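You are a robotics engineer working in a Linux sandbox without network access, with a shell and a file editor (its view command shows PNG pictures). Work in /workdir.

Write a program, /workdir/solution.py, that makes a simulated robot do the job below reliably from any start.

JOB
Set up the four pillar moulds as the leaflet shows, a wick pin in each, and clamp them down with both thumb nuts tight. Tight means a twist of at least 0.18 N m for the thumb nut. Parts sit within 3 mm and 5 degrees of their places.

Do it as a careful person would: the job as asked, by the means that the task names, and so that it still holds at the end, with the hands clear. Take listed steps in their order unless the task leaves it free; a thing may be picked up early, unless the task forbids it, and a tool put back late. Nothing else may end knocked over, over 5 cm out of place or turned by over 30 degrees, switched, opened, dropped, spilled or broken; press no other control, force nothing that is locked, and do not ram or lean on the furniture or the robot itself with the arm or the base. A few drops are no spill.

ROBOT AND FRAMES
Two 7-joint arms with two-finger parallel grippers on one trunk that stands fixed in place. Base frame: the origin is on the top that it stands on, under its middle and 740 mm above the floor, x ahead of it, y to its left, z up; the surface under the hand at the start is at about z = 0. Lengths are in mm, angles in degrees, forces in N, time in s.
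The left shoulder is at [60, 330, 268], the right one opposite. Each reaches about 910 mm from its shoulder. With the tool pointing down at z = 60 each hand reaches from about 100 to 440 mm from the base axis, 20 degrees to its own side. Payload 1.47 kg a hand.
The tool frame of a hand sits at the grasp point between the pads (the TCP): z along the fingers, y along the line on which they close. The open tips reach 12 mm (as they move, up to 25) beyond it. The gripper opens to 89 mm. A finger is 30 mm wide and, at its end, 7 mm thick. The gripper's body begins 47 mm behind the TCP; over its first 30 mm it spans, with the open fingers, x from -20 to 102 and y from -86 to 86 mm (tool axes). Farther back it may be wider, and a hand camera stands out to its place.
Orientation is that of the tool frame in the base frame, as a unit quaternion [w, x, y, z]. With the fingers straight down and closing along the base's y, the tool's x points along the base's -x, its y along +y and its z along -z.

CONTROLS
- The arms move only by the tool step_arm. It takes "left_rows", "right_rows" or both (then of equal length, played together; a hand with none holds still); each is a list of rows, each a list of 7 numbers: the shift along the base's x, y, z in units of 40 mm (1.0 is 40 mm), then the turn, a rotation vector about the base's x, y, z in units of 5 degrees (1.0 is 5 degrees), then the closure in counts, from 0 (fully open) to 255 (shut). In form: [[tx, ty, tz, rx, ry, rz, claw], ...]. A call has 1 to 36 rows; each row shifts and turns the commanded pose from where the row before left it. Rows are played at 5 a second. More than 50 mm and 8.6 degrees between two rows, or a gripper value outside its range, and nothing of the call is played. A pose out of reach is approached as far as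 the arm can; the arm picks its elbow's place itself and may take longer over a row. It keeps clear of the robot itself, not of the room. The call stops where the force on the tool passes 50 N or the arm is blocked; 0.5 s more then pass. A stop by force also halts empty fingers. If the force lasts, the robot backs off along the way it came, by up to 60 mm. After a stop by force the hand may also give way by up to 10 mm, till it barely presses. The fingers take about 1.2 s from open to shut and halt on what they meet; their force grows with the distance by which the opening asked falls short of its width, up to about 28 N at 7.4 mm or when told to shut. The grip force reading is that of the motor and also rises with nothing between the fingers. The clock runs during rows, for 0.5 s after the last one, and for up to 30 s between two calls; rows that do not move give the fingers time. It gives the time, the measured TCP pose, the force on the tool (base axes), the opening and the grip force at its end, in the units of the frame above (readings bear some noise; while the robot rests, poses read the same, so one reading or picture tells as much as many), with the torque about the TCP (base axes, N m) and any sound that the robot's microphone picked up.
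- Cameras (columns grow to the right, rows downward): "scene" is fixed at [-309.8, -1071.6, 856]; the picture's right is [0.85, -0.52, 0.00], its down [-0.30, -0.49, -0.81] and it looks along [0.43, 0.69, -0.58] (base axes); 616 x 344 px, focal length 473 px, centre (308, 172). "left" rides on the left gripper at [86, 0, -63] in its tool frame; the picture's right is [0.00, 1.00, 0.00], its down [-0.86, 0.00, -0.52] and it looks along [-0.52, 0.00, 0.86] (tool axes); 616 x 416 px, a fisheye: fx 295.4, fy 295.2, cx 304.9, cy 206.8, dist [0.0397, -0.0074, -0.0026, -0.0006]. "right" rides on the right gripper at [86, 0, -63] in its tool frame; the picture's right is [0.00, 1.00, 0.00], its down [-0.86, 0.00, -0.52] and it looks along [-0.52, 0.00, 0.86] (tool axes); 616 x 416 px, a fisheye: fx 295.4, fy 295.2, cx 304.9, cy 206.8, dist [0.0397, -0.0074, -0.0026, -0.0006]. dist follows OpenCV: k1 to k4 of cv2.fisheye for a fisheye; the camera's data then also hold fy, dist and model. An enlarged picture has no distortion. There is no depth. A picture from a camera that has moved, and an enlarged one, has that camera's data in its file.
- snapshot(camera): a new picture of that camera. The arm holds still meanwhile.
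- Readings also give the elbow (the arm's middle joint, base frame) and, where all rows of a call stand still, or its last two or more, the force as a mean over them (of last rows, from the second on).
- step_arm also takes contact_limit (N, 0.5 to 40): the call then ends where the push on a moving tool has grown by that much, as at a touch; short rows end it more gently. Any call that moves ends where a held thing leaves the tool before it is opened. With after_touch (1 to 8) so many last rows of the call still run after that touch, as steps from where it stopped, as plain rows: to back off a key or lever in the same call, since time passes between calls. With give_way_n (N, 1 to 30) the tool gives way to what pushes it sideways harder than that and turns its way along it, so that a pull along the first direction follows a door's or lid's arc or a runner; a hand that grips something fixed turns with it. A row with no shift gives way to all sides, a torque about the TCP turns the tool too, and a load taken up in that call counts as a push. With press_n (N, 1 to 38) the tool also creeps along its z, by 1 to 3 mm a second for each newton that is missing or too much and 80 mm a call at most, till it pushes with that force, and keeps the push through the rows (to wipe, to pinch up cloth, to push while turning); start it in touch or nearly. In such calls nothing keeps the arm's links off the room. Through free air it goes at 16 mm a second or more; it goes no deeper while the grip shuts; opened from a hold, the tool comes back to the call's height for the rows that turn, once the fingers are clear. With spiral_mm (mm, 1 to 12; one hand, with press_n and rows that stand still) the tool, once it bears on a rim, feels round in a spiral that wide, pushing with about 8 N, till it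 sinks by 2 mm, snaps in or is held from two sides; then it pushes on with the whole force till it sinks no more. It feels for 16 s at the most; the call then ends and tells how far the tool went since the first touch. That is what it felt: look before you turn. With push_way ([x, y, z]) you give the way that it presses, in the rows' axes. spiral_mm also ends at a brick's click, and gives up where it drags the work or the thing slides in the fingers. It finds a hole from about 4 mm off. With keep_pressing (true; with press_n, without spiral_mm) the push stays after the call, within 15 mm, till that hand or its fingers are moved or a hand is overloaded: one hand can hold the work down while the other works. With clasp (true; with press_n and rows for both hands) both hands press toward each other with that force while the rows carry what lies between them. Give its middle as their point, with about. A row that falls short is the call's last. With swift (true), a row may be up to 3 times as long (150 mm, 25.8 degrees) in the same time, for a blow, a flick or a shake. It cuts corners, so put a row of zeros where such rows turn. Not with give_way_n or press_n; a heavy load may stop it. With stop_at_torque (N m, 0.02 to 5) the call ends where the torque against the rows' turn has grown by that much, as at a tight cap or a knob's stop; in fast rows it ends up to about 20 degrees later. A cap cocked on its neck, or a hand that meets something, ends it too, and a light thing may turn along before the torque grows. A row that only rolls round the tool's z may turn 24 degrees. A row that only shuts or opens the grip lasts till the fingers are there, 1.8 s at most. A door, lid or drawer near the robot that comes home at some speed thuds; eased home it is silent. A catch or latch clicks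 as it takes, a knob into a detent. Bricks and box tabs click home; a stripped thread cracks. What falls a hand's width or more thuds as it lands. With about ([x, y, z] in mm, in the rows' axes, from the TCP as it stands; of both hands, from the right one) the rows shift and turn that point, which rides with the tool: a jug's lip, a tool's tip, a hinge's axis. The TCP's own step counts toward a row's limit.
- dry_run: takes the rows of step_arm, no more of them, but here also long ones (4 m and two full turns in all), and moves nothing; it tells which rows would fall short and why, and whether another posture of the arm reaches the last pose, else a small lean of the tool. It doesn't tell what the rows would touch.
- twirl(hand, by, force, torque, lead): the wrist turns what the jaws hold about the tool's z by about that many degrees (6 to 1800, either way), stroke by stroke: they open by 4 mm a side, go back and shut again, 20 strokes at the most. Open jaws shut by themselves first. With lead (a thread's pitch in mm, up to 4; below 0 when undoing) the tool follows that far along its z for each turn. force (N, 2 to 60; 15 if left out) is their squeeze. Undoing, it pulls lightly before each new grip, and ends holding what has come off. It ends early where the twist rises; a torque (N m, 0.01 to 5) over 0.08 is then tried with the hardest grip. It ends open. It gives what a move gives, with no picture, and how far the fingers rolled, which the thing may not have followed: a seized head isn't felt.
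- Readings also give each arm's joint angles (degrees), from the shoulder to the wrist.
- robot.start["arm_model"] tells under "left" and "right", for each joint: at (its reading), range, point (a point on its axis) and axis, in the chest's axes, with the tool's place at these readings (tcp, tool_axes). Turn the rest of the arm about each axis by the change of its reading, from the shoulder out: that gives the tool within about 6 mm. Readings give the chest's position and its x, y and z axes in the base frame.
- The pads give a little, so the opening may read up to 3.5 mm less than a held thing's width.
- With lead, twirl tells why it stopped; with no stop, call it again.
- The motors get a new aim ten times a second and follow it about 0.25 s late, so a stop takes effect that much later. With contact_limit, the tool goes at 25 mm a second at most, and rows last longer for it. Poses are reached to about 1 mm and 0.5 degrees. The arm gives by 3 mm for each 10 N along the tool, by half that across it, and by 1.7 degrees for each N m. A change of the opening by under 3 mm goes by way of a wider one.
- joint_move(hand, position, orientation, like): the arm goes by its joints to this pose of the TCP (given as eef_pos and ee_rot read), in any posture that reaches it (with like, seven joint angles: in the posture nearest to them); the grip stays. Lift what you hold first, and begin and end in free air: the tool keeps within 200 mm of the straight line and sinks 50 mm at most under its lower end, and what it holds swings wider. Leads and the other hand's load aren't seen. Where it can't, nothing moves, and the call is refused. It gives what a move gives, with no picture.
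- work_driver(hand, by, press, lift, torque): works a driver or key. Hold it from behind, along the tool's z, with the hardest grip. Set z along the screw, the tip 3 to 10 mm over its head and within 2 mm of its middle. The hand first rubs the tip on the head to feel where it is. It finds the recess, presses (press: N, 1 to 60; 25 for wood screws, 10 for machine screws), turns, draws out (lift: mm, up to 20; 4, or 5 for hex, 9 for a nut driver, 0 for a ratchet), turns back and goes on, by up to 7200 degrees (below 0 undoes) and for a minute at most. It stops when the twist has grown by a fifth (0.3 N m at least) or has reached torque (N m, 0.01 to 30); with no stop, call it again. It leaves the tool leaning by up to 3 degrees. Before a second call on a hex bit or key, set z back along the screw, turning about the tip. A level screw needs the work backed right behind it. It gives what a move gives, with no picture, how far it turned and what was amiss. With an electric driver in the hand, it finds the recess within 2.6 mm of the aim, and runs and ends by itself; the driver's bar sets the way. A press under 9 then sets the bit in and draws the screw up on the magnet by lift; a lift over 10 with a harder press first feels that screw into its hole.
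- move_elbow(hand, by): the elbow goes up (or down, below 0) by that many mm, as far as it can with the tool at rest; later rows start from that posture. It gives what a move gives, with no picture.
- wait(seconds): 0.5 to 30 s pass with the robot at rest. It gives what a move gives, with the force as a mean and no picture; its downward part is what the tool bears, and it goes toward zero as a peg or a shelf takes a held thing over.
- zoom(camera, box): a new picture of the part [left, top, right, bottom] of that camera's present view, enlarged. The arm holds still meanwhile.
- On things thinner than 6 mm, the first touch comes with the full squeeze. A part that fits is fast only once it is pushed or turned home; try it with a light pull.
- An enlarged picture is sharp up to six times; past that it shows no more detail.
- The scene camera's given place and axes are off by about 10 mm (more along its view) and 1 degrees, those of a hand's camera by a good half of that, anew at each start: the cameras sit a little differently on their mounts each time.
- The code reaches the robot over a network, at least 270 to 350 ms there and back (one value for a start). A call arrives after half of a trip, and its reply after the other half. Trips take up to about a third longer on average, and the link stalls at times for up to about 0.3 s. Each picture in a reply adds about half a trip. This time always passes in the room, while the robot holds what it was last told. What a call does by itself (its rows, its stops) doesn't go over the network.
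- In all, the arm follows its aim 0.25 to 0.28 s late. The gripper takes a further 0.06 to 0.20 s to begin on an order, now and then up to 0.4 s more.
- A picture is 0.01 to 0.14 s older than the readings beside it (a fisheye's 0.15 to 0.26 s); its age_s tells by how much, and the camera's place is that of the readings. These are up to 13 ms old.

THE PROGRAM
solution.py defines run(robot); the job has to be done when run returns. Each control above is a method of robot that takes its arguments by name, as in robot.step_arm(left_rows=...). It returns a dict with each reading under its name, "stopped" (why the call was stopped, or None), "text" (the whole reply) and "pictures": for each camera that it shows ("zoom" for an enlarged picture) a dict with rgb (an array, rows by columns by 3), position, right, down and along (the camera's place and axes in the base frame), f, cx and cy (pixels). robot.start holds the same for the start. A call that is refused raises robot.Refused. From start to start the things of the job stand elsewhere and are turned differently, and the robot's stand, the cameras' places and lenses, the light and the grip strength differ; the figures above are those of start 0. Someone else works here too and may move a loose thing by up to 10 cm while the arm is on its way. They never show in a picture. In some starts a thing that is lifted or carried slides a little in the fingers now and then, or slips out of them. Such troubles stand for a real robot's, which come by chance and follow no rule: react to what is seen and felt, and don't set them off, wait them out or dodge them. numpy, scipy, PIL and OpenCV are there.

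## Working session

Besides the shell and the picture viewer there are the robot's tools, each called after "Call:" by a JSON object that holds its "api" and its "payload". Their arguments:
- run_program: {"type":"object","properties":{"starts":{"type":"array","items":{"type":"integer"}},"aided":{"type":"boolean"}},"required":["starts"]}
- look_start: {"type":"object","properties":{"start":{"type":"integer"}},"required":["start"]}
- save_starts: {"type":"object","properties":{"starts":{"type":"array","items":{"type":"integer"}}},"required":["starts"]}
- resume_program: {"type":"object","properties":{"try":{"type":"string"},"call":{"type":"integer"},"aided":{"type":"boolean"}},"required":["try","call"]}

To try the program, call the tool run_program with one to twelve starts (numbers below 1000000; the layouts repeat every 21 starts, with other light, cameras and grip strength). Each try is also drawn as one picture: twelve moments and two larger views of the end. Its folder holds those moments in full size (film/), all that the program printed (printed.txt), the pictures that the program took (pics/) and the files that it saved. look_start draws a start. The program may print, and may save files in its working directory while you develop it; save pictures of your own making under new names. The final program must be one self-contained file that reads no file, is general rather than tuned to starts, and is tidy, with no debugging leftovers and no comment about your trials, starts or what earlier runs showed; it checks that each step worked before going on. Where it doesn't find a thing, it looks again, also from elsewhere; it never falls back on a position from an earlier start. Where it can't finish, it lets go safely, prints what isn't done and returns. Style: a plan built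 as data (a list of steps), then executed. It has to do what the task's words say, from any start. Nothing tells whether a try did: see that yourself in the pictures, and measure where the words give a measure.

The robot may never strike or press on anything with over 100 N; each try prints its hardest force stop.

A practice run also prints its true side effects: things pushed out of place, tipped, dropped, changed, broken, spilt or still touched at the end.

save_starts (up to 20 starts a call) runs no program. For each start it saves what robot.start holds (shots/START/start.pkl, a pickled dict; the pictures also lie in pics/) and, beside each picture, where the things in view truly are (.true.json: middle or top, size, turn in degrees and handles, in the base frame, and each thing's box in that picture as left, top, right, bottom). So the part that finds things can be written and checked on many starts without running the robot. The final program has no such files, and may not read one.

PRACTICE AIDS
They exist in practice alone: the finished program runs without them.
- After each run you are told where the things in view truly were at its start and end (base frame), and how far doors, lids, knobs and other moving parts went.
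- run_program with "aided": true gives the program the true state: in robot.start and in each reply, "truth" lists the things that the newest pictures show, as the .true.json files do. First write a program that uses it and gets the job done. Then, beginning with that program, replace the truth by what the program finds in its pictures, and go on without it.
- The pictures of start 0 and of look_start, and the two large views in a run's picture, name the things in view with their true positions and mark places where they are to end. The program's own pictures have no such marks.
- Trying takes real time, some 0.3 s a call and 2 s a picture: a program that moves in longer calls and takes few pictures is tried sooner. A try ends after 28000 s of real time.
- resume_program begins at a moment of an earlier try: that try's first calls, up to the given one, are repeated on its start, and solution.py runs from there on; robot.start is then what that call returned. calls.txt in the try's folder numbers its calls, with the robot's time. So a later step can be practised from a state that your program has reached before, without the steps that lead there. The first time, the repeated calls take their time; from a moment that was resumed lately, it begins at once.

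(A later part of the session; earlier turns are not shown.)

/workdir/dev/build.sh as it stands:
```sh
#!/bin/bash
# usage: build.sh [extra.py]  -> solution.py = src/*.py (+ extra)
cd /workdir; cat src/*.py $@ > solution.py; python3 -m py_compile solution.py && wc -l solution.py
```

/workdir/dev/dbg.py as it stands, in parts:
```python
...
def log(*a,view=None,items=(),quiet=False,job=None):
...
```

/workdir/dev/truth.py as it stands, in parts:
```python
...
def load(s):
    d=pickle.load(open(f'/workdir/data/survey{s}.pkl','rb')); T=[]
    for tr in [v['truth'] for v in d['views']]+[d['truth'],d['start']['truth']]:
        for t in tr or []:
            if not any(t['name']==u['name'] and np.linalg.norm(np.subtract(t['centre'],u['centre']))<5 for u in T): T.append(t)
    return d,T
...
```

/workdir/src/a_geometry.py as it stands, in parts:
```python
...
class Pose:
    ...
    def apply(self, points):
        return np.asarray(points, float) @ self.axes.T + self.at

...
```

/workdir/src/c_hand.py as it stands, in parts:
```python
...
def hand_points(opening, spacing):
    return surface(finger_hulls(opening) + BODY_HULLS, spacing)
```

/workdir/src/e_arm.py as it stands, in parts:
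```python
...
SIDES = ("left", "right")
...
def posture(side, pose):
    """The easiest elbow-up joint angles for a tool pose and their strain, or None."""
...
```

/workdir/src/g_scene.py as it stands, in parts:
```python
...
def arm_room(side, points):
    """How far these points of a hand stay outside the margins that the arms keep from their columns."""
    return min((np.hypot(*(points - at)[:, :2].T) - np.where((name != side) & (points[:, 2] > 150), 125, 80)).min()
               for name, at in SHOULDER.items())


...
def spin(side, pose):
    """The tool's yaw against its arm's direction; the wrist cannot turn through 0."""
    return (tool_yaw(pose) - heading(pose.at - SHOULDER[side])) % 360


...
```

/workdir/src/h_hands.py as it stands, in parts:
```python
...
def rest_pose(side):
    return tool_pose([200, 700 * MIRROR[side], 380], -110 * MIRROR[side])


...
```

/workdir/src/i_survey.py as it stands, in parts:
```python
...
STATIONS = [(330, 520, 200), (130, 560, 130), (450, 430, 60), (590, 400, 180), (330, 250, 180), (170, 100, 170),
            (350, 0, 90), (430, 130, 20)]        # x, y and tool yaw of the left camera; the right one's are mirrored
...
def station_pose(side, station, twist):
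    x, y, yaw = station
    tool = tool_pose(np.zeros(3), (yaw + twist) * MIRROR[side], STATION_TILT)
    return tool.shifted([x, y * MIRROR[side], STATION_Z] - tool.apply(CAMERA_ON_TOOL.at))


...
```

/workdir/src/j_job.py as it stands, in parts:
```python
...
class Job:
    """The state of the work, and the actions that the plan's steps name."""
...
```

```bash
cd /workdir; cat dev/lib.py dev/fs.py dev/truth.py; ls runs data shots | head -100
```

```text
import glob,sys,os,pickle,time
os.environ.setdefault('OMP_NUM_THREADS','1')
def log(*a,**k): pass
for f in sorted(glob.glob('/workdir/src/*.py')): exec(compile(open(f).read(),f,'exec'))
sys.path.insert(0,'/workdir/dev')
from truth import load
np.set_printoptions(precision=2,suppress=True,linewidth=170)
def overlay(view,items,scale=1):
    im=cv2.resize(view.rgb,None,fx=scale,fy=scale,interpolation=cv2.INTER_CUBIC).copy()
    m=cv2.resize(view.open_pixels,None,fx=scale,fy=scale,interpolation=cv2.INTER_NEAREST)
    cv2.drawContours(im,cv2.findContours(m,cv2.RETR_LIST,cv2.CHAIN_APPROX_NONE)[0],-1,(0,255,255),1)
    for shape,pose in items:
        P=shape.seen_from(pose.inverse().apply(view.eye.at),np.linalg.norm(view.eye.at-pose.at)<.45*view.focal[0])[0]
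        for u,v in (view.project(pose.apply(P))+.5)*scale-.5:
            if 0<=u<im.shape[1] and 0<=v<im.shape[0]: cv2.circle(im,(int(round(u)),int(round(v))),1,(255,0,255),-1)
    return im
def save(ims,cols=3,out='/tmp/t.png'):
    h=max(i.shape[0] for i in ims); w=max(i.shape[1] for i in ims); cols=min(cols,len(ims)); rows=(len(ims)+cols-1)//cols
    W=np.zeros((h*rows,w*cols,3),np.uint8)
    for k,i in enumerate(ims):
        if i.ndim==2: i=np.dstack([i]*3)
        W[k//cols*h:k//cols*h+i.shape[0],k%cols*w:k%cols*w+i.shape[1]]=np.clip(i,0,255)
    cv2.imwrite(out,W[...,::-1])

def getv(run,n):
    d=pickle.load(open(f'/workdir/runs/{run}/v{n:03d}.pkl','rb')); m=Mount(); m.error=d['error']; return View(d,m,d['opening']),[Pose(*p) for p in d['poses']]
def crop(v,items,c,half,scale):
    im=overlay(v,items,scale); u=(v.project(np.array(c,float))*scale).astype(int); h=half*scale
    im=cv2.copyMakeBorder(im,h,h,h,h,0); return im[max(u[1],0):u[1]+2*h,max(u[0],0):u[0]+2*h]
def survey_views(s):
    d,T=load(s); M={k:Mount() for k in SIDES}
    for k,e in pickle.load(open(f'/workdir/data/mount{s}.pkl','rb')).items(): M[k].error=e
    return [View(v['pic'],M[v['hand']]) for v in d['views']],T
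def mosaic(V,z=0):
    L=[from_above(v,v.rgb,z) for v in V]; g=np.stack(np.meshgrid(MAP_X,MAP_Y),-1)
    D=np.array([np.where(seen,np.linalg.norm(g-v.eye.at[:2],axis=2),1e4) for v,(im,seen) in zip(V,L)])
    A=np.array([im for im,_ in L]); k=D.argmin(0)
    return np.take_along_axis(A,k[None,...,None],0)[0]*(D.min(0)<1e4)[...,None].astype(np.uint8)
def survey_parts(s):
    P,L=pickle.load(open(f'/workdir/data/parts{s}.pkl','rb')); return [Part(k,c,Pose(a,x)) for k,c,a,x in P],Pose(*L)
from lib import *
def truth_err(p,T):
    TUB=dict(zip(COLOURS,('widest ','wide ','slim ','slimmest ')))
    L=[t for t in T if t['name'].endswith(p.kind) and (not p.colour or t['name'].startswith(TUB[p.colour] if p.kind=='tube' else p.colour))]
    return min([apart(p.pose.at,t['centre']) for t in L],default=-1)
for s in map(int,sys.argv[1:]):
  d,T=load(s); t0=time.time()
  M={k:Mount() for k in SIDES}
  V=[View(v['pic'],M[v['hand']]) for v in d['views']]
  learn_mounts(list(M.values()),V,rough_rings(V),((16,.3),(6,.5)))
  rings=[Part(k,c) for k in('foot','cap') for c in COLOURS]
  miss=locate(rings,V); known=[p for p in rings if p.pose]
  learn_mounts(list(M.values()),V,known,((3,.6),(2,.7)))
  pickle.dump({k:m.error for k,m in M.items()},open(f'/workdir/data/mount{s}.pkl','wb'))
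  for G in([Part('plate')],[Part('tube',c) for c in COLOURS],[Part('bar')],[Part('pin') for c in COLOURS],[Part('nut'),Part('nut')]):
    miss+=locate(G,V,known); known+=[p for p in G if p.pose]
  L=find_leaflet(V,known)
  pickle.dump(([(p.kind,p.colour,p.pose.at,p.pose.axes) for p in known],(L.pose.at,L.pose.axes)),open(f'/workdir/data/parts{s}.pkl','wb'))
  b=[p for p in known if p.kind=='bar']
  print(s,'miss',[str(p) for p in miss],'bad',[(str(p),round(truth_err(p,T))) for p in known if truth_err(p,T)>2.5],'low',[(str(p),round(p.quality,2)) for p in known if p.quality<.7],'leaf',L.pose.at[:2].round(),round(L.pose.yaw),round(L.quality,2),'bar',[(round(p.pose.apply(7*UP)[2]),round(p.pose.lean)) for p in b],int(time.time()-t0),flush=True)
import pickle,numpy as np
def load(s):
    d=pickle.load(open(f'/workdir/data/survey{s}.pkl','rb')); T=[]
    for tr in [v['truth'] for v in d['views']]+[d['truth'],d['start']['truth']]:
        for t in tr or []:
            if not any(t['name']==u['name'] and np.linalg.norm(np.subtract(t['centre'],u['centre']))<5 for u in T): T.append(t)
    return d,T
if __name__=='__main__':
    for s in range(21):
        d,T=load(s)
        print(s,len(d['views']),len(T),[(t['name'][:9],t['centre'],t['size'] if s<3 else '',t['yaw']) for t in T if not any(w in t['name'] for w in('foot','cap','tube','pin','plate'))])
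data:
mount0.pkl
mount1.pkl
mount10.pkl
mount11.pkl
mount12.pkl
mount13.pkl
mount14.pkl
mount15.pkl
mount16.pkl
mount17.pkl
mount18.pkl
mount19.pkl
mount2.pkl
mount20.pkl
mount3.pkl
mount4.pkl
mount5.pkl
mount6.pkl
mount7.pkl
mount8.pkl
mount9.pkl
parts0.pkl
parts1.pkl
parts10.pkl
parts11.pkl
parts12.pkl
parts13.pkl
parts14.pkl
parts15.pkl
parts16.pkl
parts17.pkl
parts18.pkl
parts19.pkl
parts2.pkl
parts20.pkl
parts3.pkl
parts4.pkl
parts5.pkl
parts6.pkl
parts7.pkl
parts8.pkl
parts9.pkl
survey0.pkl
survey1.pkl
survey10.pkl
survey11.pkl
survey12.pkl
survey13.pkl
survey14.pkl
survey15.pkl
survey16.pkl
survey17.pkl
survey18.pkl
survey19.pkl
survey2.pkl
survey20.pkl
survey3.pkl
survey4.pkl
survey5.pkl
survey6.pkl
survey7.pkl
survey8.pkl
survey9.pkl

runs:
002_start1
004_start1
005_start1
006_start1
007_start3
008_start0
009_start1
009_start2
009_start3
009_start4
009_start5
009_start6
009_start7
009_start8
010_start10
010_start11
010_start12
010_start13
010_start14
010_start15
010_start16
010_start17
010_start18
010_start19
010_start20
010_start9
011_start1
012_start1
012_start10
012_start15
012_start7
013_start1
014_start1
015_start1
```

View /workdir/start0/pics/000_scene.png

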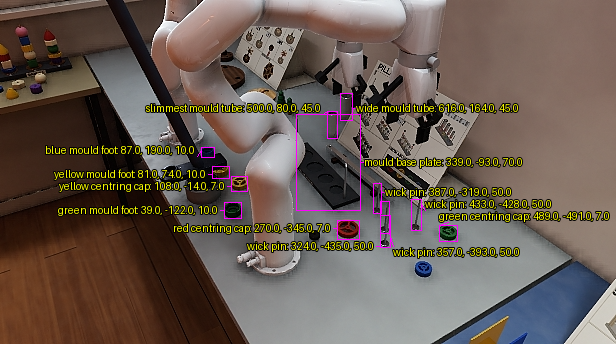

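```bash
cd /workdir; dev/build.sh dev/dbg.py; python3 - <<'E'
import pickle,sys
sys.path.insert(0,'dev')
from lib import *
d,T=load(1)
st=d['start']
class R:
    start=st
    class Refused(Exception): pass
j=Job(R())
for side in SIDES:
    print(side,'rest',posture(side,rest_pose(side)))
    for stn in STATIONS:
        for tw in (0,35,-35):
            p=station_pose(side,stn,tw); r=posture(side,p)
            print(side,stn,tw,p.at.round(),round(spin(side,p)),None if r is None else round(r[1]),round(arm_room(side,p.apply(hand_points(89,10)))),end=' | ')
        print()
E
```

```text
1834 solution.py
left rest (array([-72.8 , -15.19,   2.94, 107.7 ,   0.77,  87.47,  -0.  ]), 3.708546186102387)
left (330, 520, 200) 0 [274. 500. 321.] 162 8 50 | left (330, 520, 200) 35 [296. 471. 321.] 204 9 52 | left (330, 520, 200) -35 [273. 535. 321.] 121 20 124 | 
left (130, 560, 130) 0 [ 92. 605. 321.] 47 12 142 | left (130, 560, 130) 35 [ 73. 575. 321.] 78 17 87 | left (130, 560, 130) -35 [125. 619. 321.] 18 23 145 | 
left (450, 430, 60) 0 [480. 481. 321.] 40 20 304 | left (450, 430, 60) 35 [445. 489. 321.] 73 18 260 | left (450, 430, 60) -35 [504. 455. 321.] 9 43 309 | 
left (590, 400, 180) 0 [531. 400. 321.] 172 5 257 | left (590, 400, 180) 35 [541. 366. 321.] 211 17 262 | left (590, 400, 180) -35 [541. 434. 321.] 133 24 290 | 
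left (330, 250, 180) 0 [271. 250. 321.] 201 7 2 | left (330, 250, 180) 35 [281. 216. 321.] 242 20 80 | left (330, 250, 180) -35 [281. 284. 321.] 157 8 3 | 
left (170, 100, 170) 0 [112. 110. 321.] 247 20 55 | left (170, 100, 170) 35 [116.  75. 321.] 283 18 103 | left (170, 100, 170) -35 [128. 142. 321.] 205 9 -22 | 
left (350, 0, 90) 0 [350.  59. 321.] 133 20 196 | left (350, 0, 90) 35 [316.  49. 321.] 173 4 163 | left (350, 0, 90) -35 [384.  49. 321.] 96 21 261 | 
left (430, 130, 20) 0 [486. 150. 321.] 43 15 322 | left (430, 130, 20) 35 [464. 179. 321.] 76 20 273 | left (430, 130, 20) -35 [487. 115. 321.] 12 28 327 | 
right rest (array([-72.8 , -15.19,   2.94, 107.7 ,   0.77,  87.47,   0.  ]), 3.708546186102387)
right (330, 520, 200) 0 [ 274. -500.  321.] 198 8 50 | right (330, 520, 200) 35 [ 296. -471.  321.] 156 9 52 | right (330, 520, 200) -35 [ 273. -535.  321.] 239 20 124 | 
right (130, 560, 130) 0 [  92. -605.  321.] 313 12 141 | right (130, 560, 130) 35 [  73. -575.  321.] 282 17 87 | right (130, 560, 130) -35 [ 125. -619.  321.] 342 23 143 | 
right (450, 430, 60) 0 [ 480. -481.  321.] 320 20 303 | right (450, 430, 60) 35 [ 445. -489.  321.] 287 18 260 | right (450, 430, 60) -35 [ 504. -455.  321.] 351 43 307 | 
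right (590, 400, 180) 0 [ 531. -400.  321.] 188 5 257 | right (590, 400, 180) 35 [ 541. -366.  321.] 149 17 262 | right (590, 400, 180) -35 [ 541. -434.  321.] 227 24 290 | 
right (330, 250, 180) 0 [ 271. -250.  321.] 159 7 2 | right (330, 250, 180) 35 [ 281. -216.  321.] 118 20 80 | right (330, 250, 180) -35 [ 281. -284.  321.] 203 8 3 | 
right (170, 100, 170) 0 [ 112. -110.  321.] 113 20 55 | right (170, 100, 170) 35 [116. -75. 321.] 77 18 103 | right (170, 100, 170) -35 [ 128. -142.  321.] 155 9 -22 | 
right (350, 0, 90) 0 [350. -59. 321.] 227 20 196 | right (350, 0, 90) 35 [316. -49. 321.] 187 4 163 | right (350, 0, 90) -35 [384. -49. 321.] 264 21 261 | 
right (430, 130, 20) 0 [ 486. -150.  321.] 317 15 321 | right (430, 130, 20) 35 [ 464. -179.  321.] 284 20 273 | right (430, 130, 20) -35 [ 487. -115.  321.] 348 28 325 | 
```

Call:
{"api": "run_program", "payload": {"starts": [1,7,10,15]}}

```text
start 1: the program ran to its end; ended at 689 s after 471 calls; force stops 0; side effects: none; picture: runs/018_start1/film.png
truly, at the start (base frame, mm): mould base plate middle [394.0, 106.0, 70.0], turned -96.0 degrees; red mould foot middle [454.0, 351.0, 10.0], turned 176.0 degrees; wick pin middle [389.0, -92.0, 50.0], turned -90.0 degrees; widest mould tube middle [526.0, 352.0, 45.0], turned -85.0 degrees; red centring cap middle [292.0, -189.0, 7.0], turned -53.0 degrees; yellow mould foot middle [213.0, 351.0, 10.0], turned -87.0 degrees; wick pin middle [424.0, -184.0, 50.0], turned -59.0 degrees; wide mould tube middle [426.0, 457.0, 45.0], turned -36.0 degrees; yellow centring cap middle [276.0, 113.0, 7.0], turned -71.0 degrees; green mould foot middle [366.0, 348.0, 10.0], turned -36.0 degrees; wick pin middle [503.0, -122.0, 50.0], turned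 -119.0 degrees; slim mould tube middle [70.0, 227.0, 45.0], turned 177.0 degrees; green centring cap middle [262.0, 16.0, 7.0], turned -146.0 degrees; blue mould foot middle [351.0, 453.0, 10.0], turned -27.0 degrees; wick pin middle [511.0, -178.0, 50.0], turned -61.0 degrees; slimmest mould tube middle [236.0, 184.0, 45.0], turned 78.0 degrees
truly, at the end (base frame, mm): mould base plate middle [394.0, 106.0, 70.0], turned -96.0 degrees; red mould foot middle [405.0, 204.0, 20.0], turned -180.0 degrees; wick pin middle [390.0, 64.0, 65.0], turned -87.0 degrees; widest mould tube middle [405.0, 203.0, 65.0], turned -121.0 degrees; red centring cap middle [292.0, -189.0, 7.0], turned -53.0 degrees; yellow mould foot middle [397.0, 131.0, 20.0], turned -168.0 degrees; wide mould tube middle [396.0, 130.0, 65.0], turned -83.0 degrees; yellow centring cap middle [276.0, 113.0, 7.0], turned -71.0 degrees; green mould foot middle [390.0, 63.0, 20.0], turned -73.0 degrees; wick pin middle [396.0, 131.0, 65.0], turned -116.0 degrees; slim mould tube middle [70.0, 227.0, 45.0], turned 177.0 degrees; green centring cap middle [262.0, 16.0, 7.0], turned -146.0 degrees; blue mould foot middle [383.0, 2.0, 20.0], turned -112.0 degrees; wick pin middle [383.0, 2.0, 65.0], turned -54.0 degrees; slimmest mould tube middle [236.0, 184.0, 45.0], turned 78.0 degrees; blue centring cap middle [448.0, -246.0, 7.0], turned -35.0 degrees
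set in the foot at the yellow mould: the left arm did not get through (stopped in row 11 (left hand): the held thing left the tool; the commanded pose is now the measured one)
set in the tube at the red mould: the red tube is not where it was
set in the tube at the green mould: the fingers cannot get at the green tube
set in the tube at the green mould: the fingers cannot get at the green tube
set in the tube at the green mould: the fingers cannot get at the green tube
set in the tube at the green mould: the fingers cannot get at the green tube
set in the tube at the green mould: the fingers cannot get at the green tube
set in the tube at the green mould: the fingers cannot get at the green tube
Stopped: could not set in the tube at the green mould. Not done: set in the tube at the green mould; set in the tube at the blue mould; set in the cap at the red mould; set in the cap at the yellow mould; set in the cap at the green mould; set in the cap at the blue mould; set in the bar; screw on the nut; screw on the nut.

start 7: the program ran to its end; ended at 903 s after 478 calls; force stops 0; side effects: mould bar is still touched; picture: runs/018_start7/film.png
truly, at the start (base frame, mm): mould base plate middle [368.0, 119.0, 70.0], turned -88.0 degrees; red mould foot middle [202.0, 80.0, 10.0], turned -48.0 degrees; wick pin middle [420.0, -157.0, 50.0], turned -78.0 degrees; widest mould tube middle [507.0, 343.0, 45.0], turned 57.0 degrees; red centring cap middle [357.0, -309.0, 7.0], turned -47.0 degrees; yellow mould foot middle [235.0, 215.0, 10.0], turned 154.0 degrees; wick pin middle [462.0, -220.0, 50.0], turned -78.0 degrees; wide mould tube middle [237.0, 320.0, 45.0], turned -6.0 degrees; yellow centring cap middle [638.0, -212.0, 7.0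], turned -45.0 degrees; green mould foot middle [630.0, 360.0, 10.0], turned 2.0 degrees; wick pin middle [470.0, -149.0, 50.0], turned -53.0 degrees; slim mould tube middle [384.0, 366.0, 45.0], turned -119.0 degrees; green centring cap middle [262.0, -192.0, 7.0], turned -101.0 degrees; blue mould foot middle [310.0, 459.0, 10.0], turned -98.0 degrees; wick pin middle [443.0, -260.0, 50.0], turned -88.0 degrees; slimmest mould tube middle [173.0, -35.0, 45.0], turned -114.0 degrees
truly, at the end (base frame, mm): mould base plate middle [368.0, 119.0, 70.0], turned -88.0 degrees; red mould foot middle [364.0, 220.0, 20.0], turned -66.0 degrees; widest mould tube middle [364.0, 220.0, 65.0], turned 40.0 degrees; red centring cap middle [364.0, 220.0, 109.0], turned 15.0 degrees; wide mould tube middle [367.0, 144.0, 65.0], turned -64.0 degrees; yellow centring cap middle [367.0, 143.0, 109.0], turned 35.0 degrees; green centring cap middle [369.0, 76.0, 109.0], turned -88.0 degrees; blue mould foot middle [372.0, 15.0, 20.0], turned -176.0 degrees; slimmest mould tube middle [371.0, 16.0, 65.0], turned -92.0 degrees; blue centring cap middle [371.0, 16.0, 109.0], turned 154.0 degrees; clamp bar middle [366.0, 116.0, 239.0], turned -87.0 degrees; thumb nut middle [103.0, 488.0, 9.0], turned -22.0 degrees; thumb nut middle [81.0, -11.0, 9.0], turned -54.0 degrees; bar rest middle [475.0, 66.0, 7.0], turned -91.0 degrees; leaflet middle [648.0, 72.0, 133.0], turned -91.0 degrees; grooved post middle [149.0, -544.0, 84.0], turned -90.0 degrees
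set in the cap at the yellow mould: the yellow cap is not where it was
set in the bar: the bar has slid too far in the fingers
set in the bar: there is no place to put the bar down
set in the bar: there is no place to put the bar down
set in the bar: there is no place to put the bar down
set in the bar: there is no place to put the bar down
set in the bar: there is no place to put the bar down
Stopped: could not set in the bar. Not done: set in the bar; screw on the nut; screw on the nut.

start 10: the program ran to its end; ended at 1120 s after 561 calls; force stops 0; side effects: none; picture: runs/018_start10/film.png
truly, at the start (base frame, mm): mould base plate middle [369.0, 15.0, 70.0], turned -90.0 degrees; red mould foot middle [144.0, 63.0, 10.0], turned 154.0 degrees; wick pin middle [406.0, -221.0, 50.0], turned -72.0 degrees; widest mould tube middle [257.0, 388.0, 45.0], turned 12.0 degrees; red centring cap middle [85.0, -170.0, 7.0], turned -45.0 degrees; yellow mould foot middle [157.0, 158.0, 10.0], turned -17.0 degrees; wick pin middle [344.0, -299.0, 50.0], turned -94.0 degrees; wide mould tube middle [508.0, 271.0, 45.0], turned -168.0 degrees; yellow centring cap middle [176.0, -370.0, 7.0], turned 130.0 degrees; green mould foot middle [494.0, 350.0, 10.0], turned -104.0 degrees; wick pin middle [468.0, -181.0, 50.0], turned -85.0 degrees; slim mould tube middle [423.0, 293.0, 45.0], turned -119.0 degrees; green centring cap middle [208.0, -271.0, 7.0], turned -152.0 degrees; blue mould foot middle [225.0, 257.0, 10.0], turned -157.0 degrees; wick pin middle [515.0, -281.0, 50.0], turned -68.0 degrees; slimmest mould tube middle [280.0, 105.0, 45.0], turned 23.0 degrees
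truly, at the end (base frame, mm): mould base plate middle [369.0, 15.0, 70.0], turned -90.0 degrees; red mould foot middle [369.0, 115.0, 20.0], turned 126.0 degrees; widest mould tube middle [369.0, 115.0, 65.0], turned -37.0 degrees; red centring cap middle [369.0, 114.0, 109.0], turned -7.0 degrees; yellow mould foot middle [369.0, 41.0, 20.0], turned -57.0 degrees; wide mould tube middle [368.0, 41.0, 65.0], turned 162.0 degrees; yellow centring cap middle [368.0, 40.0, 109.0], turned -140.0 degrees; green mould foot middle [369.0, -28.0, 20.0], turned -87.0 degrees; slim mould tube middle [369.0, -27.0, 65.0], turned -126.0 degrees; green centring cap middle [369.0, -28.0, 109.0], turned -111.0 degrees; blue mould foot middle [369.0, -89.0, 20.0], turned -105.0 degrees; slimmest mould tube middle [368.0, -88.0, 65.0], turned 23.0 degrees; blue centring cap middle [368.0, -89.0, 109.0], turned 115.0 degrees; clamp bar middle [453.0, 89.0, 7.0], turned -89.0 degrees; thumb nut middle [267.0, -165.0, 9.0], turned 6.0 degrees; bar rest middle [497.0, 22.0, 7.0], turned -86.0 degrees
set in the cap at the red mould: the red cap is not where it was
set in the cap at the red mould: the left arm did not get through (None)
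set in the bar: the fingers cannot get at the bar
set in the bar: the fingers cannot get at the bar
set in the bar: the fingers cannot get at the bar
set in the bar: the fingers cannot get at the bar
set in the bar: the fingers cannot get at the bar
set in the bar: the fingers cannot get at the bar
Stopped: could not set in the bar. Not done: set in the bar; screw on the nut; screw on the nut.

start 15: the program ran to its end; ended at 928 s after 498 calls; force stops 0; side effects: mould bar is still touched; picture: runs/018_start15/film.png
truly, at the start (base frame, mm): mould base plate middle [388.0, 119.0, 70.0], turned -90.0 degrees; red mould foot middle [201.0, 512.0, 10.0], turned -80.0 degrees; wick pin middle [463.0, -77.0, 50.0], turned -115.0 degrees; widest mould tube middle [283.0, 411.0, 45.0], turned 98.0 degrees; red centring cap middle [274.0, -261.0, 7.0], turned 142.0 degrees; yellow mould foot middle [198.0, 274.0, 10.0], turned 139.0 degrees; wick pin middle [409.0, -112.0, 50.0], turned -65.0 degrees; wide mould tube middle [489.0, 435.0, 45.0], turned 73.0 degrees; yellow centring cap middle [313.0, -118.0, 7.0], turned 15.0 degrees; green mould foot middle [258.0, 4.0, 10.0], turned -154.0 degrees; wick pin middle [462.0, -172.0, 50.0], turned -99.0 degrees; slim mould tube middle [640.0, 344.0, 45.0], turned -90.0 degrees; green centring cap middle [368.0, -230.0, 7.0], turned -137.0 degrees; blue mould foot middle [594.0, 458.0, 10.0], turned 16.0 degrees; wick pin middle [445.0, -244.0, 50.0], turned -81.0 degrees; slimmest mould tube middle [271.0, 176.0, 45.0], turned 51.0 degrees
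truly, at the end (base frame, mm): mould base plate middle [388.0, 119.0, 70.0], turned -90.0 degrees; red mould foot middle [389.0, 218.0, 20.0], turned -140.0 degrees; widest mould tube middle [388.0, 218.0, 65.0], turned 47.0 degrees; red centring cap middle [389.0, 219.0, 109.0], turned -178.0 degrees; yellow mould foot middle [388.0, 145.0, 20.0], turned 126.0 degrees; wide mould tube middle [387.0, 145.0, 65.0], turned 33.0 degrees; yellow centring cap middle [387.0, 145.0, 109.0], turned 55.0 degrees; green mould foot middle [388.0, 77.0, 20.0], turned -144.0 degrees; slim mould tube middle [388.0, 77.0, 65.0], turned -101.0 degrees; green centring cap middle [387.0, 78.0, 109.0], turned -108.0 degrees; blue mould foot middle [388.0, 14.0, 20.0], turned -43.0 degrees; slimmest mould tube middle [388.0, 14.0, 65.0], turned 29.0 degrees; blue centring cap middle [388.0, 14.0, 109.0], turned -123.0 degrees; clamp bar middle [388.0, 117.0, 238.0], turned -90.0 degrees; thumb nut middle [371.0, 438.0, 9.0], turned -162.0 degrees; thumb nut middle [272.0, 90.0, 9.0], turned -139.0 degrees
set in the bar: the bar is not where it was
set in the bar: the bar has slid too far in the fingers
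set in the bar: there is no place to put the bar down
set in the bar: there is no place to put the bar down
set in the bar: there is no place to put the bar down
set in the bar: there is no place to put the bar down
Stopped: could not set in the bar. Not done: set in the bar; screw on the nut; screw on the nut.
```

```bash
cd /workdir; cut -c1-200 runs/018_start1/log.txt | grep -v "^station\|^close\|^found\|^ready\|^grip" | head -150
```

```text
leaflet [549.76  72.12   0.  ] 0.3 
mounts [-2.41  0.14  3.24 -0.23  0.29 -0.14  0.12  0.31 -0.19] [ -0.12   3.25 -13.9   -0.44  -0.22  -0.13  -0.08  -0.27   0.  ] 
STEP set in the foot at the red mould call 81 t=178
== red foot left 16.74 -140.0 10.0 203.4 
see red foot [-0.3   0.83  0.  ] 0.97 [025]
see red foot [0.15 0.03 0.  ] 0.9 [026]
hold [ 0.07 -0.36 -0.57] [-0.   -0.14  0.  ] 0.88 1 [027]
seat [0.11 0.92 0.  ] 0.76 35 [028]
touch [-0.43 -0.53  0.25] [-0.3 -0.6  0.1] 
check [ 0.68 -0.42  0.3 ] 0.49 0.9 [029]
STEP set in the foot at the yellow mould call 105 t=227
== yellow foot left 19.09 -180.0 20.0 235.1 
see yellow foot [0.62 1.2  0.  ] 1.0 [030]
see yellow foot [-0.42  0.11  0.  ] 0.99 [031]
stopped stopped in row 11 (left hand): the held thing left the tool; the commanded pose is now the measured one None 
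TROUBLE the left arm did not get through (stopped in row 11 (left hand): the held thing left the tool; the commanded pose is now the measured one) 
again yellow foot ['yellow foot'] [] 
STEP set in the foot at the yellow mould call 131 t=275
== yellow foot left 18.77 -180.0 20.0 290.4 
see yellow foot [0.87 0.97 0.  ] 1.0 [036]
see yellow foot [-0.12 -0.2   0.  ] 0.58 [037]
hold [-1.24 -0.36  0.34] [-0.   -0.78 -0.  ] 0.86 1 [038]
seat [ 0.07 -0.13  0.  ] 0.96 53 [039]
touch [0.52 0.16 0.08] [-0.7 -1.   0.6] 
check [ 0.56 -0.81 -0.3 ] 0.35 0.86 [040]
STEP set in the foot at the green mould call 150 t=313
== green foot left 0.26 -60.0 0.0 325.1 
see green foot [-0.18  0.08  0.  ] 1.0 [041]
see green foot [-0.58  0.44  0.  ] 0.97 [042]
hold [-0.8  -0.37 -0.09] [-0.   -0.62 -0.  ] 0.87 1 [043]
seat [-0.35 -0.17  0.  ] 1.0 36 [044]
touch [ 0.09 -0.39  0.3 ] [0.3 1.  0.1] 
check [0.25 0.02 0.46] 1.33 0.97 [045]
STEP set in the foot at the blue mould call 173 t=351
== blue foot left 16.52 -160.0 10.0 360.5 
see blue foot [0.28 0.64 0.  ] 1.0 [046]
see blue foot [0.04 0.09 0.  ] 0.88 [047]
hold [-0.14 -0.36 -0.36] [-0.   1.4 -0. ] 0.79 7 [048]
seat [ 0.74 -0.08  0.  ] 1.0 26 [049]
touch [-0.14 -0.2   0.85] [-0.4  0.4  1.2] 
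check [-0.07 -0.26  0.76] 0.32 0.99 [050]
STEP set in the pin at the red mould call 194 t=387
== pin left 2.8 20.0 0.0 396.6 
see pin [ 0.45 -0.12  0.  ] 0.82 [051]
hold [-0.06 -0.15 13.28] [ 0.   -0.84 -0.  ] 0.84 8 [052]
seat [-0.6  -0.96  0.  ] 0.82 98 [053]
touch [0.03 0.24 3.63] [ 0.1 -0.3 -0.3] 
press -0.27 [-1.7  2.5  8.2] 
check [ 0.81 -0.41  1.15] 0.32 0.95 [054]
STEP set in the pin at the yellow mould call 215 t=427
== pin left 0.91 -220.0 0.0 435.8 
see pin [-0.4   1.14  0.  ] 0.94 [055]
hold [ 0.51 -0.49  3.01] [0.   0.43 0.  ] 0.84 1 [056]
seat [-0.57 -0.06  0.  ] 0.91 95 [057]
touch [-0.48 -0.02 -0.01] [-0.5 -0.5  1.6] 
check [-0.56 -0.38 -0.08] 0.38 0.95 [058]
STEP set in the pin at the green mould call 234 t=459
== pin left 0.71 -100.0 0.0 468.2 
see pin [-0.64 -0.37  0.  ] 0.93 [059]
hold [ 0.31 -0.29  0.01] [-0.    0.26  0.  ] 0.81 1 [060]
seat [-0.28 -0.85  0.  ] 0.91 91 [061]
touch [-0.67 -0.01 -0.02] [-0.2  0.4  0.7] 
check [-0.2   0.19 -0.96] 0.42 0.98 [062]
STEP set in the pin at the blue mould call 253 t=492
== pin left 1.45 80.0 0.0 501.0 
see pin [0.96 0.8  0.  ] 0.85 [063]
hold [-0.01 -0.13  0.29] [ 0.   -0.01  0.  ] 0.79 8 [064]
seat [-0.24  0.34  0.  ] 0.84 76 [065]
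touch [ 0.19 -0.19 -0.19] [ 0.2 -1.   1.7] 
check [-0.34  0.01 -0.81] 0.52 0.99 [066]
STEP set in the tube at the red mould call 272 t=525
== red tube left 1.47 -120.0 0.0 534.3 
see red tube [-3.74  0.75  0.  ] 0.17 [067]
TROUBLE the red tube is not where it was 
again red tube ['red tube'] [] 
STEP set in the tube at the red mould call 289 t=562
== red tube left 0.72 -100.0 0.0 575.9 
see red tube [-0.64  0.72  0.  ] 0.88 [072]
hold [-0.3  -0.38  0.07] [0.   0.01 0.  ] 0.93 1 [073]
seat [ 0.19 -0.3   0.  ] 0.7 30 [074]
touch [-0.33 -0.57 -0.06] [0.5 0.6 0.2] 
check [-0.46 -0.85 -0.22] 0.28 0.97 [075]
STEP set in the tube at the yellow mould call 308 t=599
== yellow tube left 0.66 -230.0 0.0 606.0 
see yellow tube [0.98 0.45 0.  ] 0.9 [076]
hold [-0.81 -0.34  0.07] [-0.    0.05  0.  ] 0.95 1 [077]
seat [-0.62 -0.6   0.  ] 0.76 45 [078]
touch [ 0.45 -0.37  0.14] [0.2 1.3 0.8] 
check [-0.06 -1.36 -0.27] 0.56 0.97 [079]
STEP set in the tube at the green mould call 325 t=628
dry 17 left hand would fall short: row 9, 10, 11, 12, 13, 14 (row 9: joint 1, 2 at its end (1 is at the shoulder); short by 37.0 mm and 1.0 degrees; another posture of the arm reaches the last pose) 
dry 19 left hand would fall short: row 11, 12, 13, 14, 15, 17 (row 11: joint 1, 2 at its end (1 is at the shoulder); short by 11.0 mm and 2.0 degrees; another posture of the arm reaches the last pose)
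dry 19 left hand would fall short: row 11, 12, 13, 14, 15, 17 (row 11: joint 1, 2 at its end (1 is at the shoulder); short by 11.0 mm and 0.0 degrees; another posture of the arm reaches the last pose)
dry 17 left hand would fall short: row 12, 14 (row 12: joint 1, 2 at its end (1 is at the shoulder); short by 38.0 mm and 0.0 degrees; another posture of the arm reaches the last pose) 
dry 19 left hand would fall short: row 14, 16 (row 14: joint 1, 2 at its end (1 is at the shoulder); short by 41.0 mm and 0.0 degrees; another posture of the arm reaches the last pose) 
dry 19 left hand would fall short: row 14, 16 (row 14: joint 1, 2 at its end (1 is at the shoulder); short by 40.0 mm and 0.0 degrees; another posture of the arm reaches the last pose) 
dry 17 left hand would fall short: row 9, 10, 11, 12, 13, 14 (row 9: joint 1, 2 at its end (1 is at the shoulder); short by 37.0 mm and 1.0 degrees; another posture of the arm reaches the last pose) 
dry 19 left hand would fall short: row 11, 12, 13, 14, 15, 17 (row 11: joint 1, 2 at its end (1 is at the shoulder); short by 11.0 mm and 2.0 degrees; another posture of the arm reaches the last pose)
dry 19 left hand would fall short: row 11, 12, 13, 14, 15, 17 (row 11: joint 1, 2 at its end (1 is at the shoulder); short by 11.0 mm and 0.0 degrees; another posture of the arm reaches the last pose)
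dry 17 left hand would fall short: row 12, 14 (row 12: joint 1, 2 at its end (1 is at the shoulder); short by 38.0 mm and 0.0 degrees; another posture of the arm reaches the last pose) 
dry 19 left hand would fall short: row 14, 16 (row 14: joint 1, 2 at its end (1 is at the shoulder); short by 41.0 mm and 0.0 degrees; another posture of the arm reaches the last pose) 
dry 19 left hand would fall short: row 14, 16 (row 14: joint 1, 2 at its end (1 is at the shoulder); short by 40.0 mm and 0.0 degrees; another posture of the arm reaches the last pose) 
dry 12 left hand would fall short: row 9, 10, 11, 12 (row 9: joint 1, 2 at its end (1 is at the shoulder); short by 37.0 mm and 1.0 degrees; another posture of the arm reaches the last pose) 
dry 14 left hand would fall short: row 11, 12, 13, 14 (row 11: joint 1, 2 at its end (1 is at the shoulder); short by 11.0 mm and 2.0 degrees; another posture of the arm reaches the last pose) 
dry 14 left hand would fall short: row 11, 12, 13, 14 (row 11: joint 1, 2 at its end (1 is at the shoulder); short by 11.0 mm and 0.0 degrees; another posture of the arm reaches the last pose) 
dry 12 left hand would fall short: row 12 (row 12: joint 1, 2 at its end (1 is at the shoulder); short by 38.0 mm and 0.0 degrees; another posture of the arm reaches the last pose) 
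dry 14 left hand would fall short: row 14 (row 14: joint 1, 2 at its end (1 is at the shoulder); short by 41.0 mm and 0.0 degrees; another posture of the arm reaches the last pose) 
dry 14 left hand would fall short: row 14 (row 14: joint 1, 2 at its end (1 is at the shoulder); short by 40.0 mm and 0.0 degrees; another posture of the arm reaches the last pose) 
dry 12 left hand would fall short: row 9, 10, 11, 12 (row 9: joint 1, 2 at its end (1 is at the shoulder); short by 37.0 mm and 1.0 degrees; another posture of the arm reaches the last pose) 
dry 14 left hand would fall short: row 11, 12, 13, 14 (row 11: joint 1, 2 at its end (1 is at the shoulder); short by 11.0 mm and 2.0 degrees; another posture of the arm reaches the last pose) 
dry 14 left hand would fall short: row 11, 12, 13, 14 (row 11: joint 1, 2 at its end (1 is at the shoulder); short by 11.0 mm and 0.0 degrees; another posture of the arm reaches the last pose) 
dry 12 left hand would fall short: row 12 (row 12: joint 1, 2 at its end (1 is at the shoulder); short by 38.0 mm and 0.0 degrees; another posture of the arm reaches the last pose) 
dry 14 left hand would fall short: row 14 (row 14: joint 1, 2 at its end (1 is at the shoulder); short by 41.0 mm and 0.0 degrees; another posture of the arm reaches the last pose) 
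dry 14 left hand would fall short: row 14 (row 14: joint 1, 2 at its end (1 is at the shoulder); short by 40.0 mm and 0.0 degrees; another posture of the arm reaches the last pose) 
TROUBLE the fingers cannot get at the green tube 
STEP set in the tube at the green mould call 351 t=641
dry 17 left hand would fall short: row 9, 11, 12, 13, 14 (row 9: joint 1, 2 at its end (1 is at the shoulder); short by 32.0 mm and 1.0 degrees; another posture of the arm reaches the last pose) 
dry 19 left hand would fall short: row 13, 14, 15, 17 (row 13: joint 1, 2 at its end (1 is at the shoulder); short by 36.0 mm and 0.0 degrees; another posture of the arm reaches the last pose) 
dry 19 left hand would fall short: row 13, 14, 15, 17 (row 13: joint 1, 2 at its end (1 is at the shoulder); short by 36.0 mm and 0.0 degrees; another posture of the arm reaches the last pose) 
dry 17 left hand would fall short: row 12, 14 (row 12: joint 1, 2 at its end (1 is at the shoulder); short by 37.0 mm and 0.0 degrees; another posture of the arm reaches the last pose) 
dry 19 left hand would fall short: row 14, 16 (row 14: joint 1, 2 at its end (1 is at the shoulder); short by 37.0 mm and 0.0 degrees; another posture of the arm reaches the last pose) 
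dry 19 left hand would fall short: row 14, 16 (row 14: joint 1, 2 at its end (1 is at the shoulder); short by 37.0 mm and 0.0 degrees; another posture of the arm reaches the last pose) 
dry 17 left hand would fall short: row 9, 11, 12, 13, 14 (row 9: joint 1, 2 at its end (1 is at the shoulder); short by 32.0 mm and 1.0 degrees; another posture of the arm reaches the last pose) 
dry 19 left hand would fall short: row 13, 14, 15, 17 (row 13: joint 1, 2 at its end (1 is at the shoulder); short by 36.0 mm and 0.0 degrees; another posture of the arm reaches the last pose) 
dry 19 left hand would fall short: row 13, 14, 15, 17 (row 13: joint 1, 2 at its end (1 is at the shoulder); short by 36.0 mm and 0.0 degrees; another posture of the arm reaches the last pose) 
dry 17 left hand would fall short: row 12, 14 (row 12: joint 1, 2 at its end (1 is at the shoulder); short by 37.0 mm and 0.0 degrees; another posture of the arm reaches the last pose) 
dry 19 left hand would fall short: row 14, 16 (row 14: joint 1, 2 at its end (1 is at the shoulder); short by 37.0 mm and 0.0 degrees; another posture of the arm reaches the last pose) 
dry 19 left hand would fall short: row 14, 16 (row 14: joint 1, 2 at its end (1 is at the shoulder); short by 37.0 mm and 0.0 degrees; another posture of the arm reaches the last pose) 
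dry 12 left hand would fall short: row 9, 11, 12 (row 9: joint 1, 2 at its end (1 is at the shoulder); short by 32.0 mm and 1.0 degrees; another posture of the arm reaches the last pose) 
dry 14 left hand would fall short: row 13, 14 (row 13: joint 1, 2 at its end (1 is at the shoulder); short by 36.0 mm and 0.0 degrees; another posture of the arm reaches the last pose) 
dry 14 left hand would fall short: row 13, 14 (row 13: joint 1, 2 at its end (1 is at the shoulder); short by 36.0 mm and 0.0 degrees; another posture of the arm reaches the last pose) 
dry 12 left hand would fall short: row 12 (row 12: joint 1, 2 at its end (1 is at the shoulder); short by 37.0 mm and 0.0 degrees; another posture of the arm reaches the last pose) 
dry 14 left hand would fall short: row 14 (row 14: joint 1, 2 at its end (1 is at the shoulder); short by 37.0 mm and 0.0 degrees; another posture of the arm reaches the last pose) 
dry 14 left hand would fall short: row 14 (row 14: joint 1, 2 at its end (1 is at the shoulder); short by 37.0 mm and 0.0 degrees; another posture of the arm reaches the last pose) 
dry 12 left hand would fall short: row 9, 11, 12 (row 9: joint 1, 2 at its end (1 is at the shoulder); short by 32.0 mm and 1.0 degrees; another posture of the arm reaches the last pose) 
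dry 14 left hand would fall short: row 13, 14 (row 13: joint 1, 2 at its end (1 is at the shoulder); short by 36.0 mm and 0.0 degrees; another posture of the arm reaches the last pose) 
dry 14 left hand would fall short: row 13, 14 (row 13: joint 1, 2 at its end (1 is at the shoulder); short by 36.0 mm and 0.0 degrees; another posture of the arm reaches the last pose) 
dry 12 left hand would fall short: row 12 (row 12: joint 1, 2 at its end (1 is at the shoulder); short by 37.0 mm and 0.0 degrees; another posture of the arm reaches the last pose) 
dry 14 left hand would fall short: row 14 (row 14: joint 1, 2 at its end (1 is at the shoulder); short by 37.0 mm and 0.0 degrees; another posture of the arm reaches the last pose) 
dry 14 left hand would fall short: row 14 (row 14: joint 1, 2 at its end (1 is at the shoulder); short by 37.0 mm and 0.0 degrees; another posture of the arm reaches the last pose) 
TROUBLE the fingers cannot get at the green tube 
STEP set in the tube at the green mould call 375 t=641
dry 17 left hand would fall short: row 9, 11, 12, 13, 14 (row 9: joint 1, 2 at its end (1 is at the shoulder); short by 32.0 mm and 1.0 degrees; another posture of the arm reaches the last pose) 
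dry 19 left hand would fall short: row 13, 14, 15, 17 (row 13: joint 1, 2 at its end (1 is at the shoulder); short by 36.0 mm and 0.0 degrees; another posture of the arm reaches the last pose) 
dry 19 left hand would fall short: row 13, 14, 15, 17 (row 13: joint 1, 2 at its end (1 is at the shoulder); short by 36.0 mm and 0.0 degrees; another posture of the arm reaches the last pose) 
dry 17 left hand would fall short: row 12, 14 (row 12: joint 1, 2 at its end (1 is at the shoulder); short by 37.0 mm and 0.0 degrees; another posture of the arm reaches the last pose) 
dry 19 left hand would fall short: row 14, 16 (row 14: joint 1, 2 at its end (1 is at the shoulder); short by 37.0 mm and 0.0 degrees; another posture of the arm reaches the last pose) 
dry 19 left hand would fall short: row 14, 16 (row 14: joint 1, 2 at its end (1 is at the shoulder); short by 37.0 mm and 0.0 degrees; another posture of the arm reaches the last pose) 
dry 17 left hand would fall short: row 9, 11, 12, 13, 14 (row 9: joint 1, 2 at its end (1 is at the shoulder); short by 32.0 mm and 1.0 degrees; another posture of the arm reaches the last pose) 
dry 19 left hand would fall short: row 13, 14, 15, 17 (row 13: joint 1, 2 at its end (1 is at the shoulder); short by 36.0 mm and 0.0 degrees; another posture of the arm reaches the last pose) 
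```

View /workdir/runs/018_start7/film.png

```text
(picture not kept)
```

```bash
cd /workdir; cat > dev/lg.sh <<'E'
#!/bin/bash
# lg.sh RUN [from-pattern] : compact log
f=/workdir/runs/$1/log.txt
if [ -n "$2" ]; then sed -n "/$2/,\$p" $f; else cat $f; fi | cut -c1-150 | grep -v "^station\|^close" | awk '/^dry/{d++; if(d<=1)print; next}{d=0; print}' | head -${3:-60}
E
chmod +x dev/lg.sh; for s in 7 10 15; do echo "--- $s"; dev/lg.sh 018_start$s "STEP set in the bar" 22; done; grep -h "STEP set in the foot at the red" runs/018_*/log.txt
```

```text
--- 7
STEP set in the bar call 442 t=830
stud [-0.51  0.03  0.  ] 1.0 [106]
stud [-0.91  0.26  0.  ] 1.0 [107]
studs apart 299.75 
study [477.86  65.78   5.64] 88.65 0.84 [0.87, 0.86, 0.56, 0.6, 0.53, 0.71, 0.28, 0.28] [108]
study [477.86  65.78   5.64] 88.65 0.84 [0.87, 0.86, 0.56, 0.6, 0.53, 0.71, 0.28, 0.28] [109]
== bar left 0.9 88.65 0.0 882.1 
see bar [-1.44  2.91  0.  ] 0.83 [110]
see bar [ 0.34 -2.    0.  ] 0.52 [111]
grip 15.9 27.6 [-0.28  1.29 -1.52] [-1.  -0.7  0.3] 
hold [-0.92 -0.38 -5.11] [ 0.   -3.66 -0.  ] 0.81 1 [112]
TROUBLE the bar has slid too far in the fingers 
TROUBLE there is no place to put the bar down 
TROUBLE there is no place to put the bar down 
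TROUBLE there is no place to put the bar down 
TROUBLE there is no place to put the bar down 
TROUBLE there is no place to put the bar down 
--- 10
STEP set in the bar call 466 t=889
stud [0.19 0.81 0.  ] 0.97 [114]
stud [0.49 0.4  0.  ] 1.0 [115]
studs apart 300.41 
study [453.7   90.47  -7.68] 91.36 1.29 [0.84, 0.69, 0.52, 0.45, 0.68, 0.81, 0.31, 0.29] [116]
study [453.7   90.47  -7.68] 91.36 1.29 [0.84, 0.69, 0.52, 0.45, 0.68, 0.81, 0.31, 0.29] [117]
TROUBLE the fingers cannot get at the bar 
STEP set in the bar call 483 t=933
stud [-0.07 -0.32  0.  ] 0.92 [118]
stud [-0.31 -0.43  0.  ] 1.0 [119]
studs apart 300.12 
study [453.96  90.54  -7.98] 91.33 1.12 [0.81, 0.62, 0.51, 0.75, 0.77, 0.79, 0.34, 0.25] [120]
study [453.96  90.54  -7.98] 91.33 1.12 [0.81, 0.62, 0.51, 0.75, 0.77, 0.79, 0.34, 0.25] [121]
TROUBLE the fingers cannot get at the bar 
STEP set in the bar call 499 t=971
stud [-0.05 -0.19  0.  ] 0.93 [122]
stud [-0.15 -0.12  0.  ] 0.98 [123]
studs apart 299.93 
study [453.77  90.43  -8.09] 91.29 0.93 [0.84, 0.6, 0.5, 0.76, 0.67, 0.8, 0.35, 0.25] [124]
study [453.77  90.43  -8.09] 91.29 0.93 [0.84, 0.6, 0.5, 0.76, 0.67, 0.8, 0.35, 0.25] [125]
TROUBLE the fingers cannot get at the bar 
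STEP set in the bar call 515 t=1009
--- 15
STEP set in the bar call 433 t=780
stud [-0.3   0.46  0.  ] 1.0 [103]
stud [-0.26  0.6   0.  ] 1.0 [104]
studs apart 299.86 
study [505.63 128.12   5.85] 89.21 0.82 [0.85, 0.85, 0.56, 0.55, 0.47, 0.71, 0.29, 0.26] [105]
study [505.63 128.12   5.85] 89.21 0.82 [0.85, 0.85, 0.56, 0.55, 0.47, 0.71, 0.29, 0.26] [106]
== bar left 5.15 -90.79 0.0 817.4 
see bar [-2.61  0.31  0.  ] 0.81 [107]
see bar [-0.05  5.13  0.  ] 0.37 [108]
TROUBLE the bar is not where it was 
found bar [497.86 129.16  19.13] 89.99 0.84 
again bar ['bar'] [] 
STEP set in the bar call 469 t=855
stud [ 0.32 -0.14  0.  ] 0.98 [113]
stud [-0.11 -0.06  0.  ] 1.0 [114]
studs apart 299.92 
study [505.18 128.     7.22] 88.97 2.03 [0.82, 0.78, 0.83, 0.6, 0.48, 0.7, 0.28, 0.29] [115]
study [505.18 128.     7.22] 88.97 2.03 [0.82, 0.78, 0.83, 0.6, 0.48, 0.7, 0.28, 0.29] [116]
== bar left 3.99 88.97 0.0 913.8 
see bar [-0.7   1.93  0.  ] 0.75 [117]
see bar [ 0.16 -0.05  0.  ] 0.67 [118]
grip 15.8 21.0 [ 0.12  1.14 -1.  ] [ 0.1 -0.2  0.4] 
STEP set in the foot at the red mould call 81 t=178
STEP set in the foot at the red mould call 81 t=182
STEP set in the foot at the red mould call 81 t=175
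STEP set in the foot at the red mould call 82 t=178
```

```bash
cd /workdir; for s in 7 10 15; do echo "--- $s"; grep -B4 -A3 TROUBLE runs/018_start$s/log.txt | grep -v "^station\|^dry" | cut -c1-150| sed '/STEP set in the bar/,$d' | head -30; grep "^press\|^spiral" runs/018_start$s/log.txt; done; head -40 runs/018_start7/calls.txt | cut -c1-120
```

```text
--- 7
STEP set in the cap at the yellow mould call 358 t=683
== yellow cap right 2.54 50.0 0.0 694.7 
see yellow cap [ 0.44 -0.45  0.  ] 1.0 [085]
see yellow cap [-2.33 -3.93  0.  ] 0.0 [086]
TROUBLE the yellow cap is not where it was 
--
see bar [-1.44  2.91  0.  ] 0.83 [110]
see bar [ 0.34 -2.    0.  ] 0.52 [111]
grip 15.9 27.6 [-0.28  1.29 -1.52] [-1.  -0.7  0.3] 
hold [-0.92 -0.38 -5.11] [ 0.   -3.66 -0.  ] 0.81 1 [112]
TROUBLE the bar has slid too far in the fingers 
TROUBLE there is no place to put the bar down 
TROUBLE there is no place to put the bar down 
TROUBLE there is no place to put the bar down 
TROUBLE there is no place to put the bar down 
TROUBLE there is no place to put the bar down 
press -0.15 [-4.7  3.1 11.6] 
press 5.24 [-1.8  2.7  8.3] 
press 1.28 [-1.5  2.2  8.8] 
--- 10
STEP set in the cap at the red mould call 352 t=682
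== red cap left 19.79 -100.0 20.0 693.9 
see red cap [-0.7   0.81  0.  ] 1.0 [088]
see red cap [ 2.84 -0.92  0.  ] 0.01 [089]
TROUBLE the red cap is not where it was 
found red cap [ 137.54 -143.21    0.  ] 0.0 1.0 
again red cap ['red cap'] [] 
STEP set in the cap at the red mould call 373 t=729
TROUBLE the left arm did not get through (None) 
STEP set in the cap at the red mould call 380 t=752
== red cap left 0.47 -120.0 0.0 757.0 
--
stud [0.49 0.4  0.  ] 1.0 [115]
studs apart 300.41 
study [453.7   90.47  -7.68] 91.36 1.29 [0.84, 0.69, 0.52, 0.45, 0.68, 0.81, 0.31, 0.29] [116]
study [453.7   90.47  -7.68] 91.36 1.29 [0.84, 0.69, 0.52, 0.45, 0.68, 0.81, 0.31, 0.29] [117]
TROUBLE the fingers cannot get at the bar 
press -0.18 [-0.5 -0.3  2.4] 
press 2.55 [-0.9 -0.6  7.5] 
press 8.12 [-2.4  2.5  7.2] 
press 8.6 [-2.3  0.1  6.5] 
press 9.05 [-1.6  0.1  6.9] 
spiral 6.17 [ 1.  -1.1  5.9] chest axes: [[1.0, 0.0, 0.0001], [0.0, 1.0, 0.0], [-0.0001, 0.0, 1.0]] 
press -0.23 [-3.   1.9  8.5] 
--- 15
study [505.63 128.12   5.85] 89.21 0.82 [0.85, 0.85, 0.56, 0.55, 0.47, 0.71, 0.29, 0.26] [106]
== bar left 5.15 -90.79 0.0 817.4 
see bar [-2.61  0.31  0.  ] 0.81 [107]
see bar [-0.05  5.13  0.  ] 0.37 [108]
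TROUBLE the bar is not where it was 
--
see bar [-0.7   1.93  0.  ] 0.75 [117]
see bar [ 0.16 -0.05  0.  ] 0.67 [118]
grip 15.8 21.0 [ 0.12  1.14 -1.  ] [ 0.1 -0.2  0.4] 
hold [-0.63 -0.4  -4.75] [-0.   -2.42  0.  ] 0.83 1 [119]
TROUBLE the bar has slid too far in the fingers 
TROUBLE there is no place to put the bar down 
TROUBLE there is no place to put the bar down 
TROUBLE there is no place to put the bar down 
TROUBLE there is no place to put the bar down 
press -1.18 [-1.9  0.4  9. ] 
press 6.99 [-2.8  1.6  7.7] 
press 1.56 [-1.7 -1.4 -0.4] 
press -0.8 [-2.2  1.6  5.8] 
press -0.5 [-1.7  1.6  7.5] 
1 0.9 s step_arm
2 2.0 s step_arm
3 5.9 s joint_move
4 9.6 s joint_move
5 10.0 s dry_run
6 13.2 s step_arm
7 13.5 s snapshot
8 14.0 s dry_run
9 17.6 s step_arm
10 18.0 s snapshot
11 18.5 s dry_run
12 23.1 s step_arm
13 23.4 s snapshot
14 23.9 s dry_run
15 29.2 s step_arm
16 29.5 s snapshot
17 30.0 s dry_run
18 33.6 s step_arm
19 33.9 s snapshot
20 34.4 s dry_run
21 37.5 s step_arm
22 37.8 s snapshot
23 38.3 s dry_run
24 42.5 s step_arm
25 42.8 s snapshot
26 43.3 s dry_run
27 46.9 s step_arm
28 47.2 s snapshot
29 47.8 s dry_run
30 55.8 s step_arm
31 56.8 s step_arm
32 57.1 s dry_run
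33 60.4 s step_arm
34 60.7 s snapshot
35 61.2 s dry_run
36 65.0 s step_arm
37 65.3 s snapshot
38 65.8 s dry_run
39 70.5 s step_arm
40 70.8 s snapshot
```

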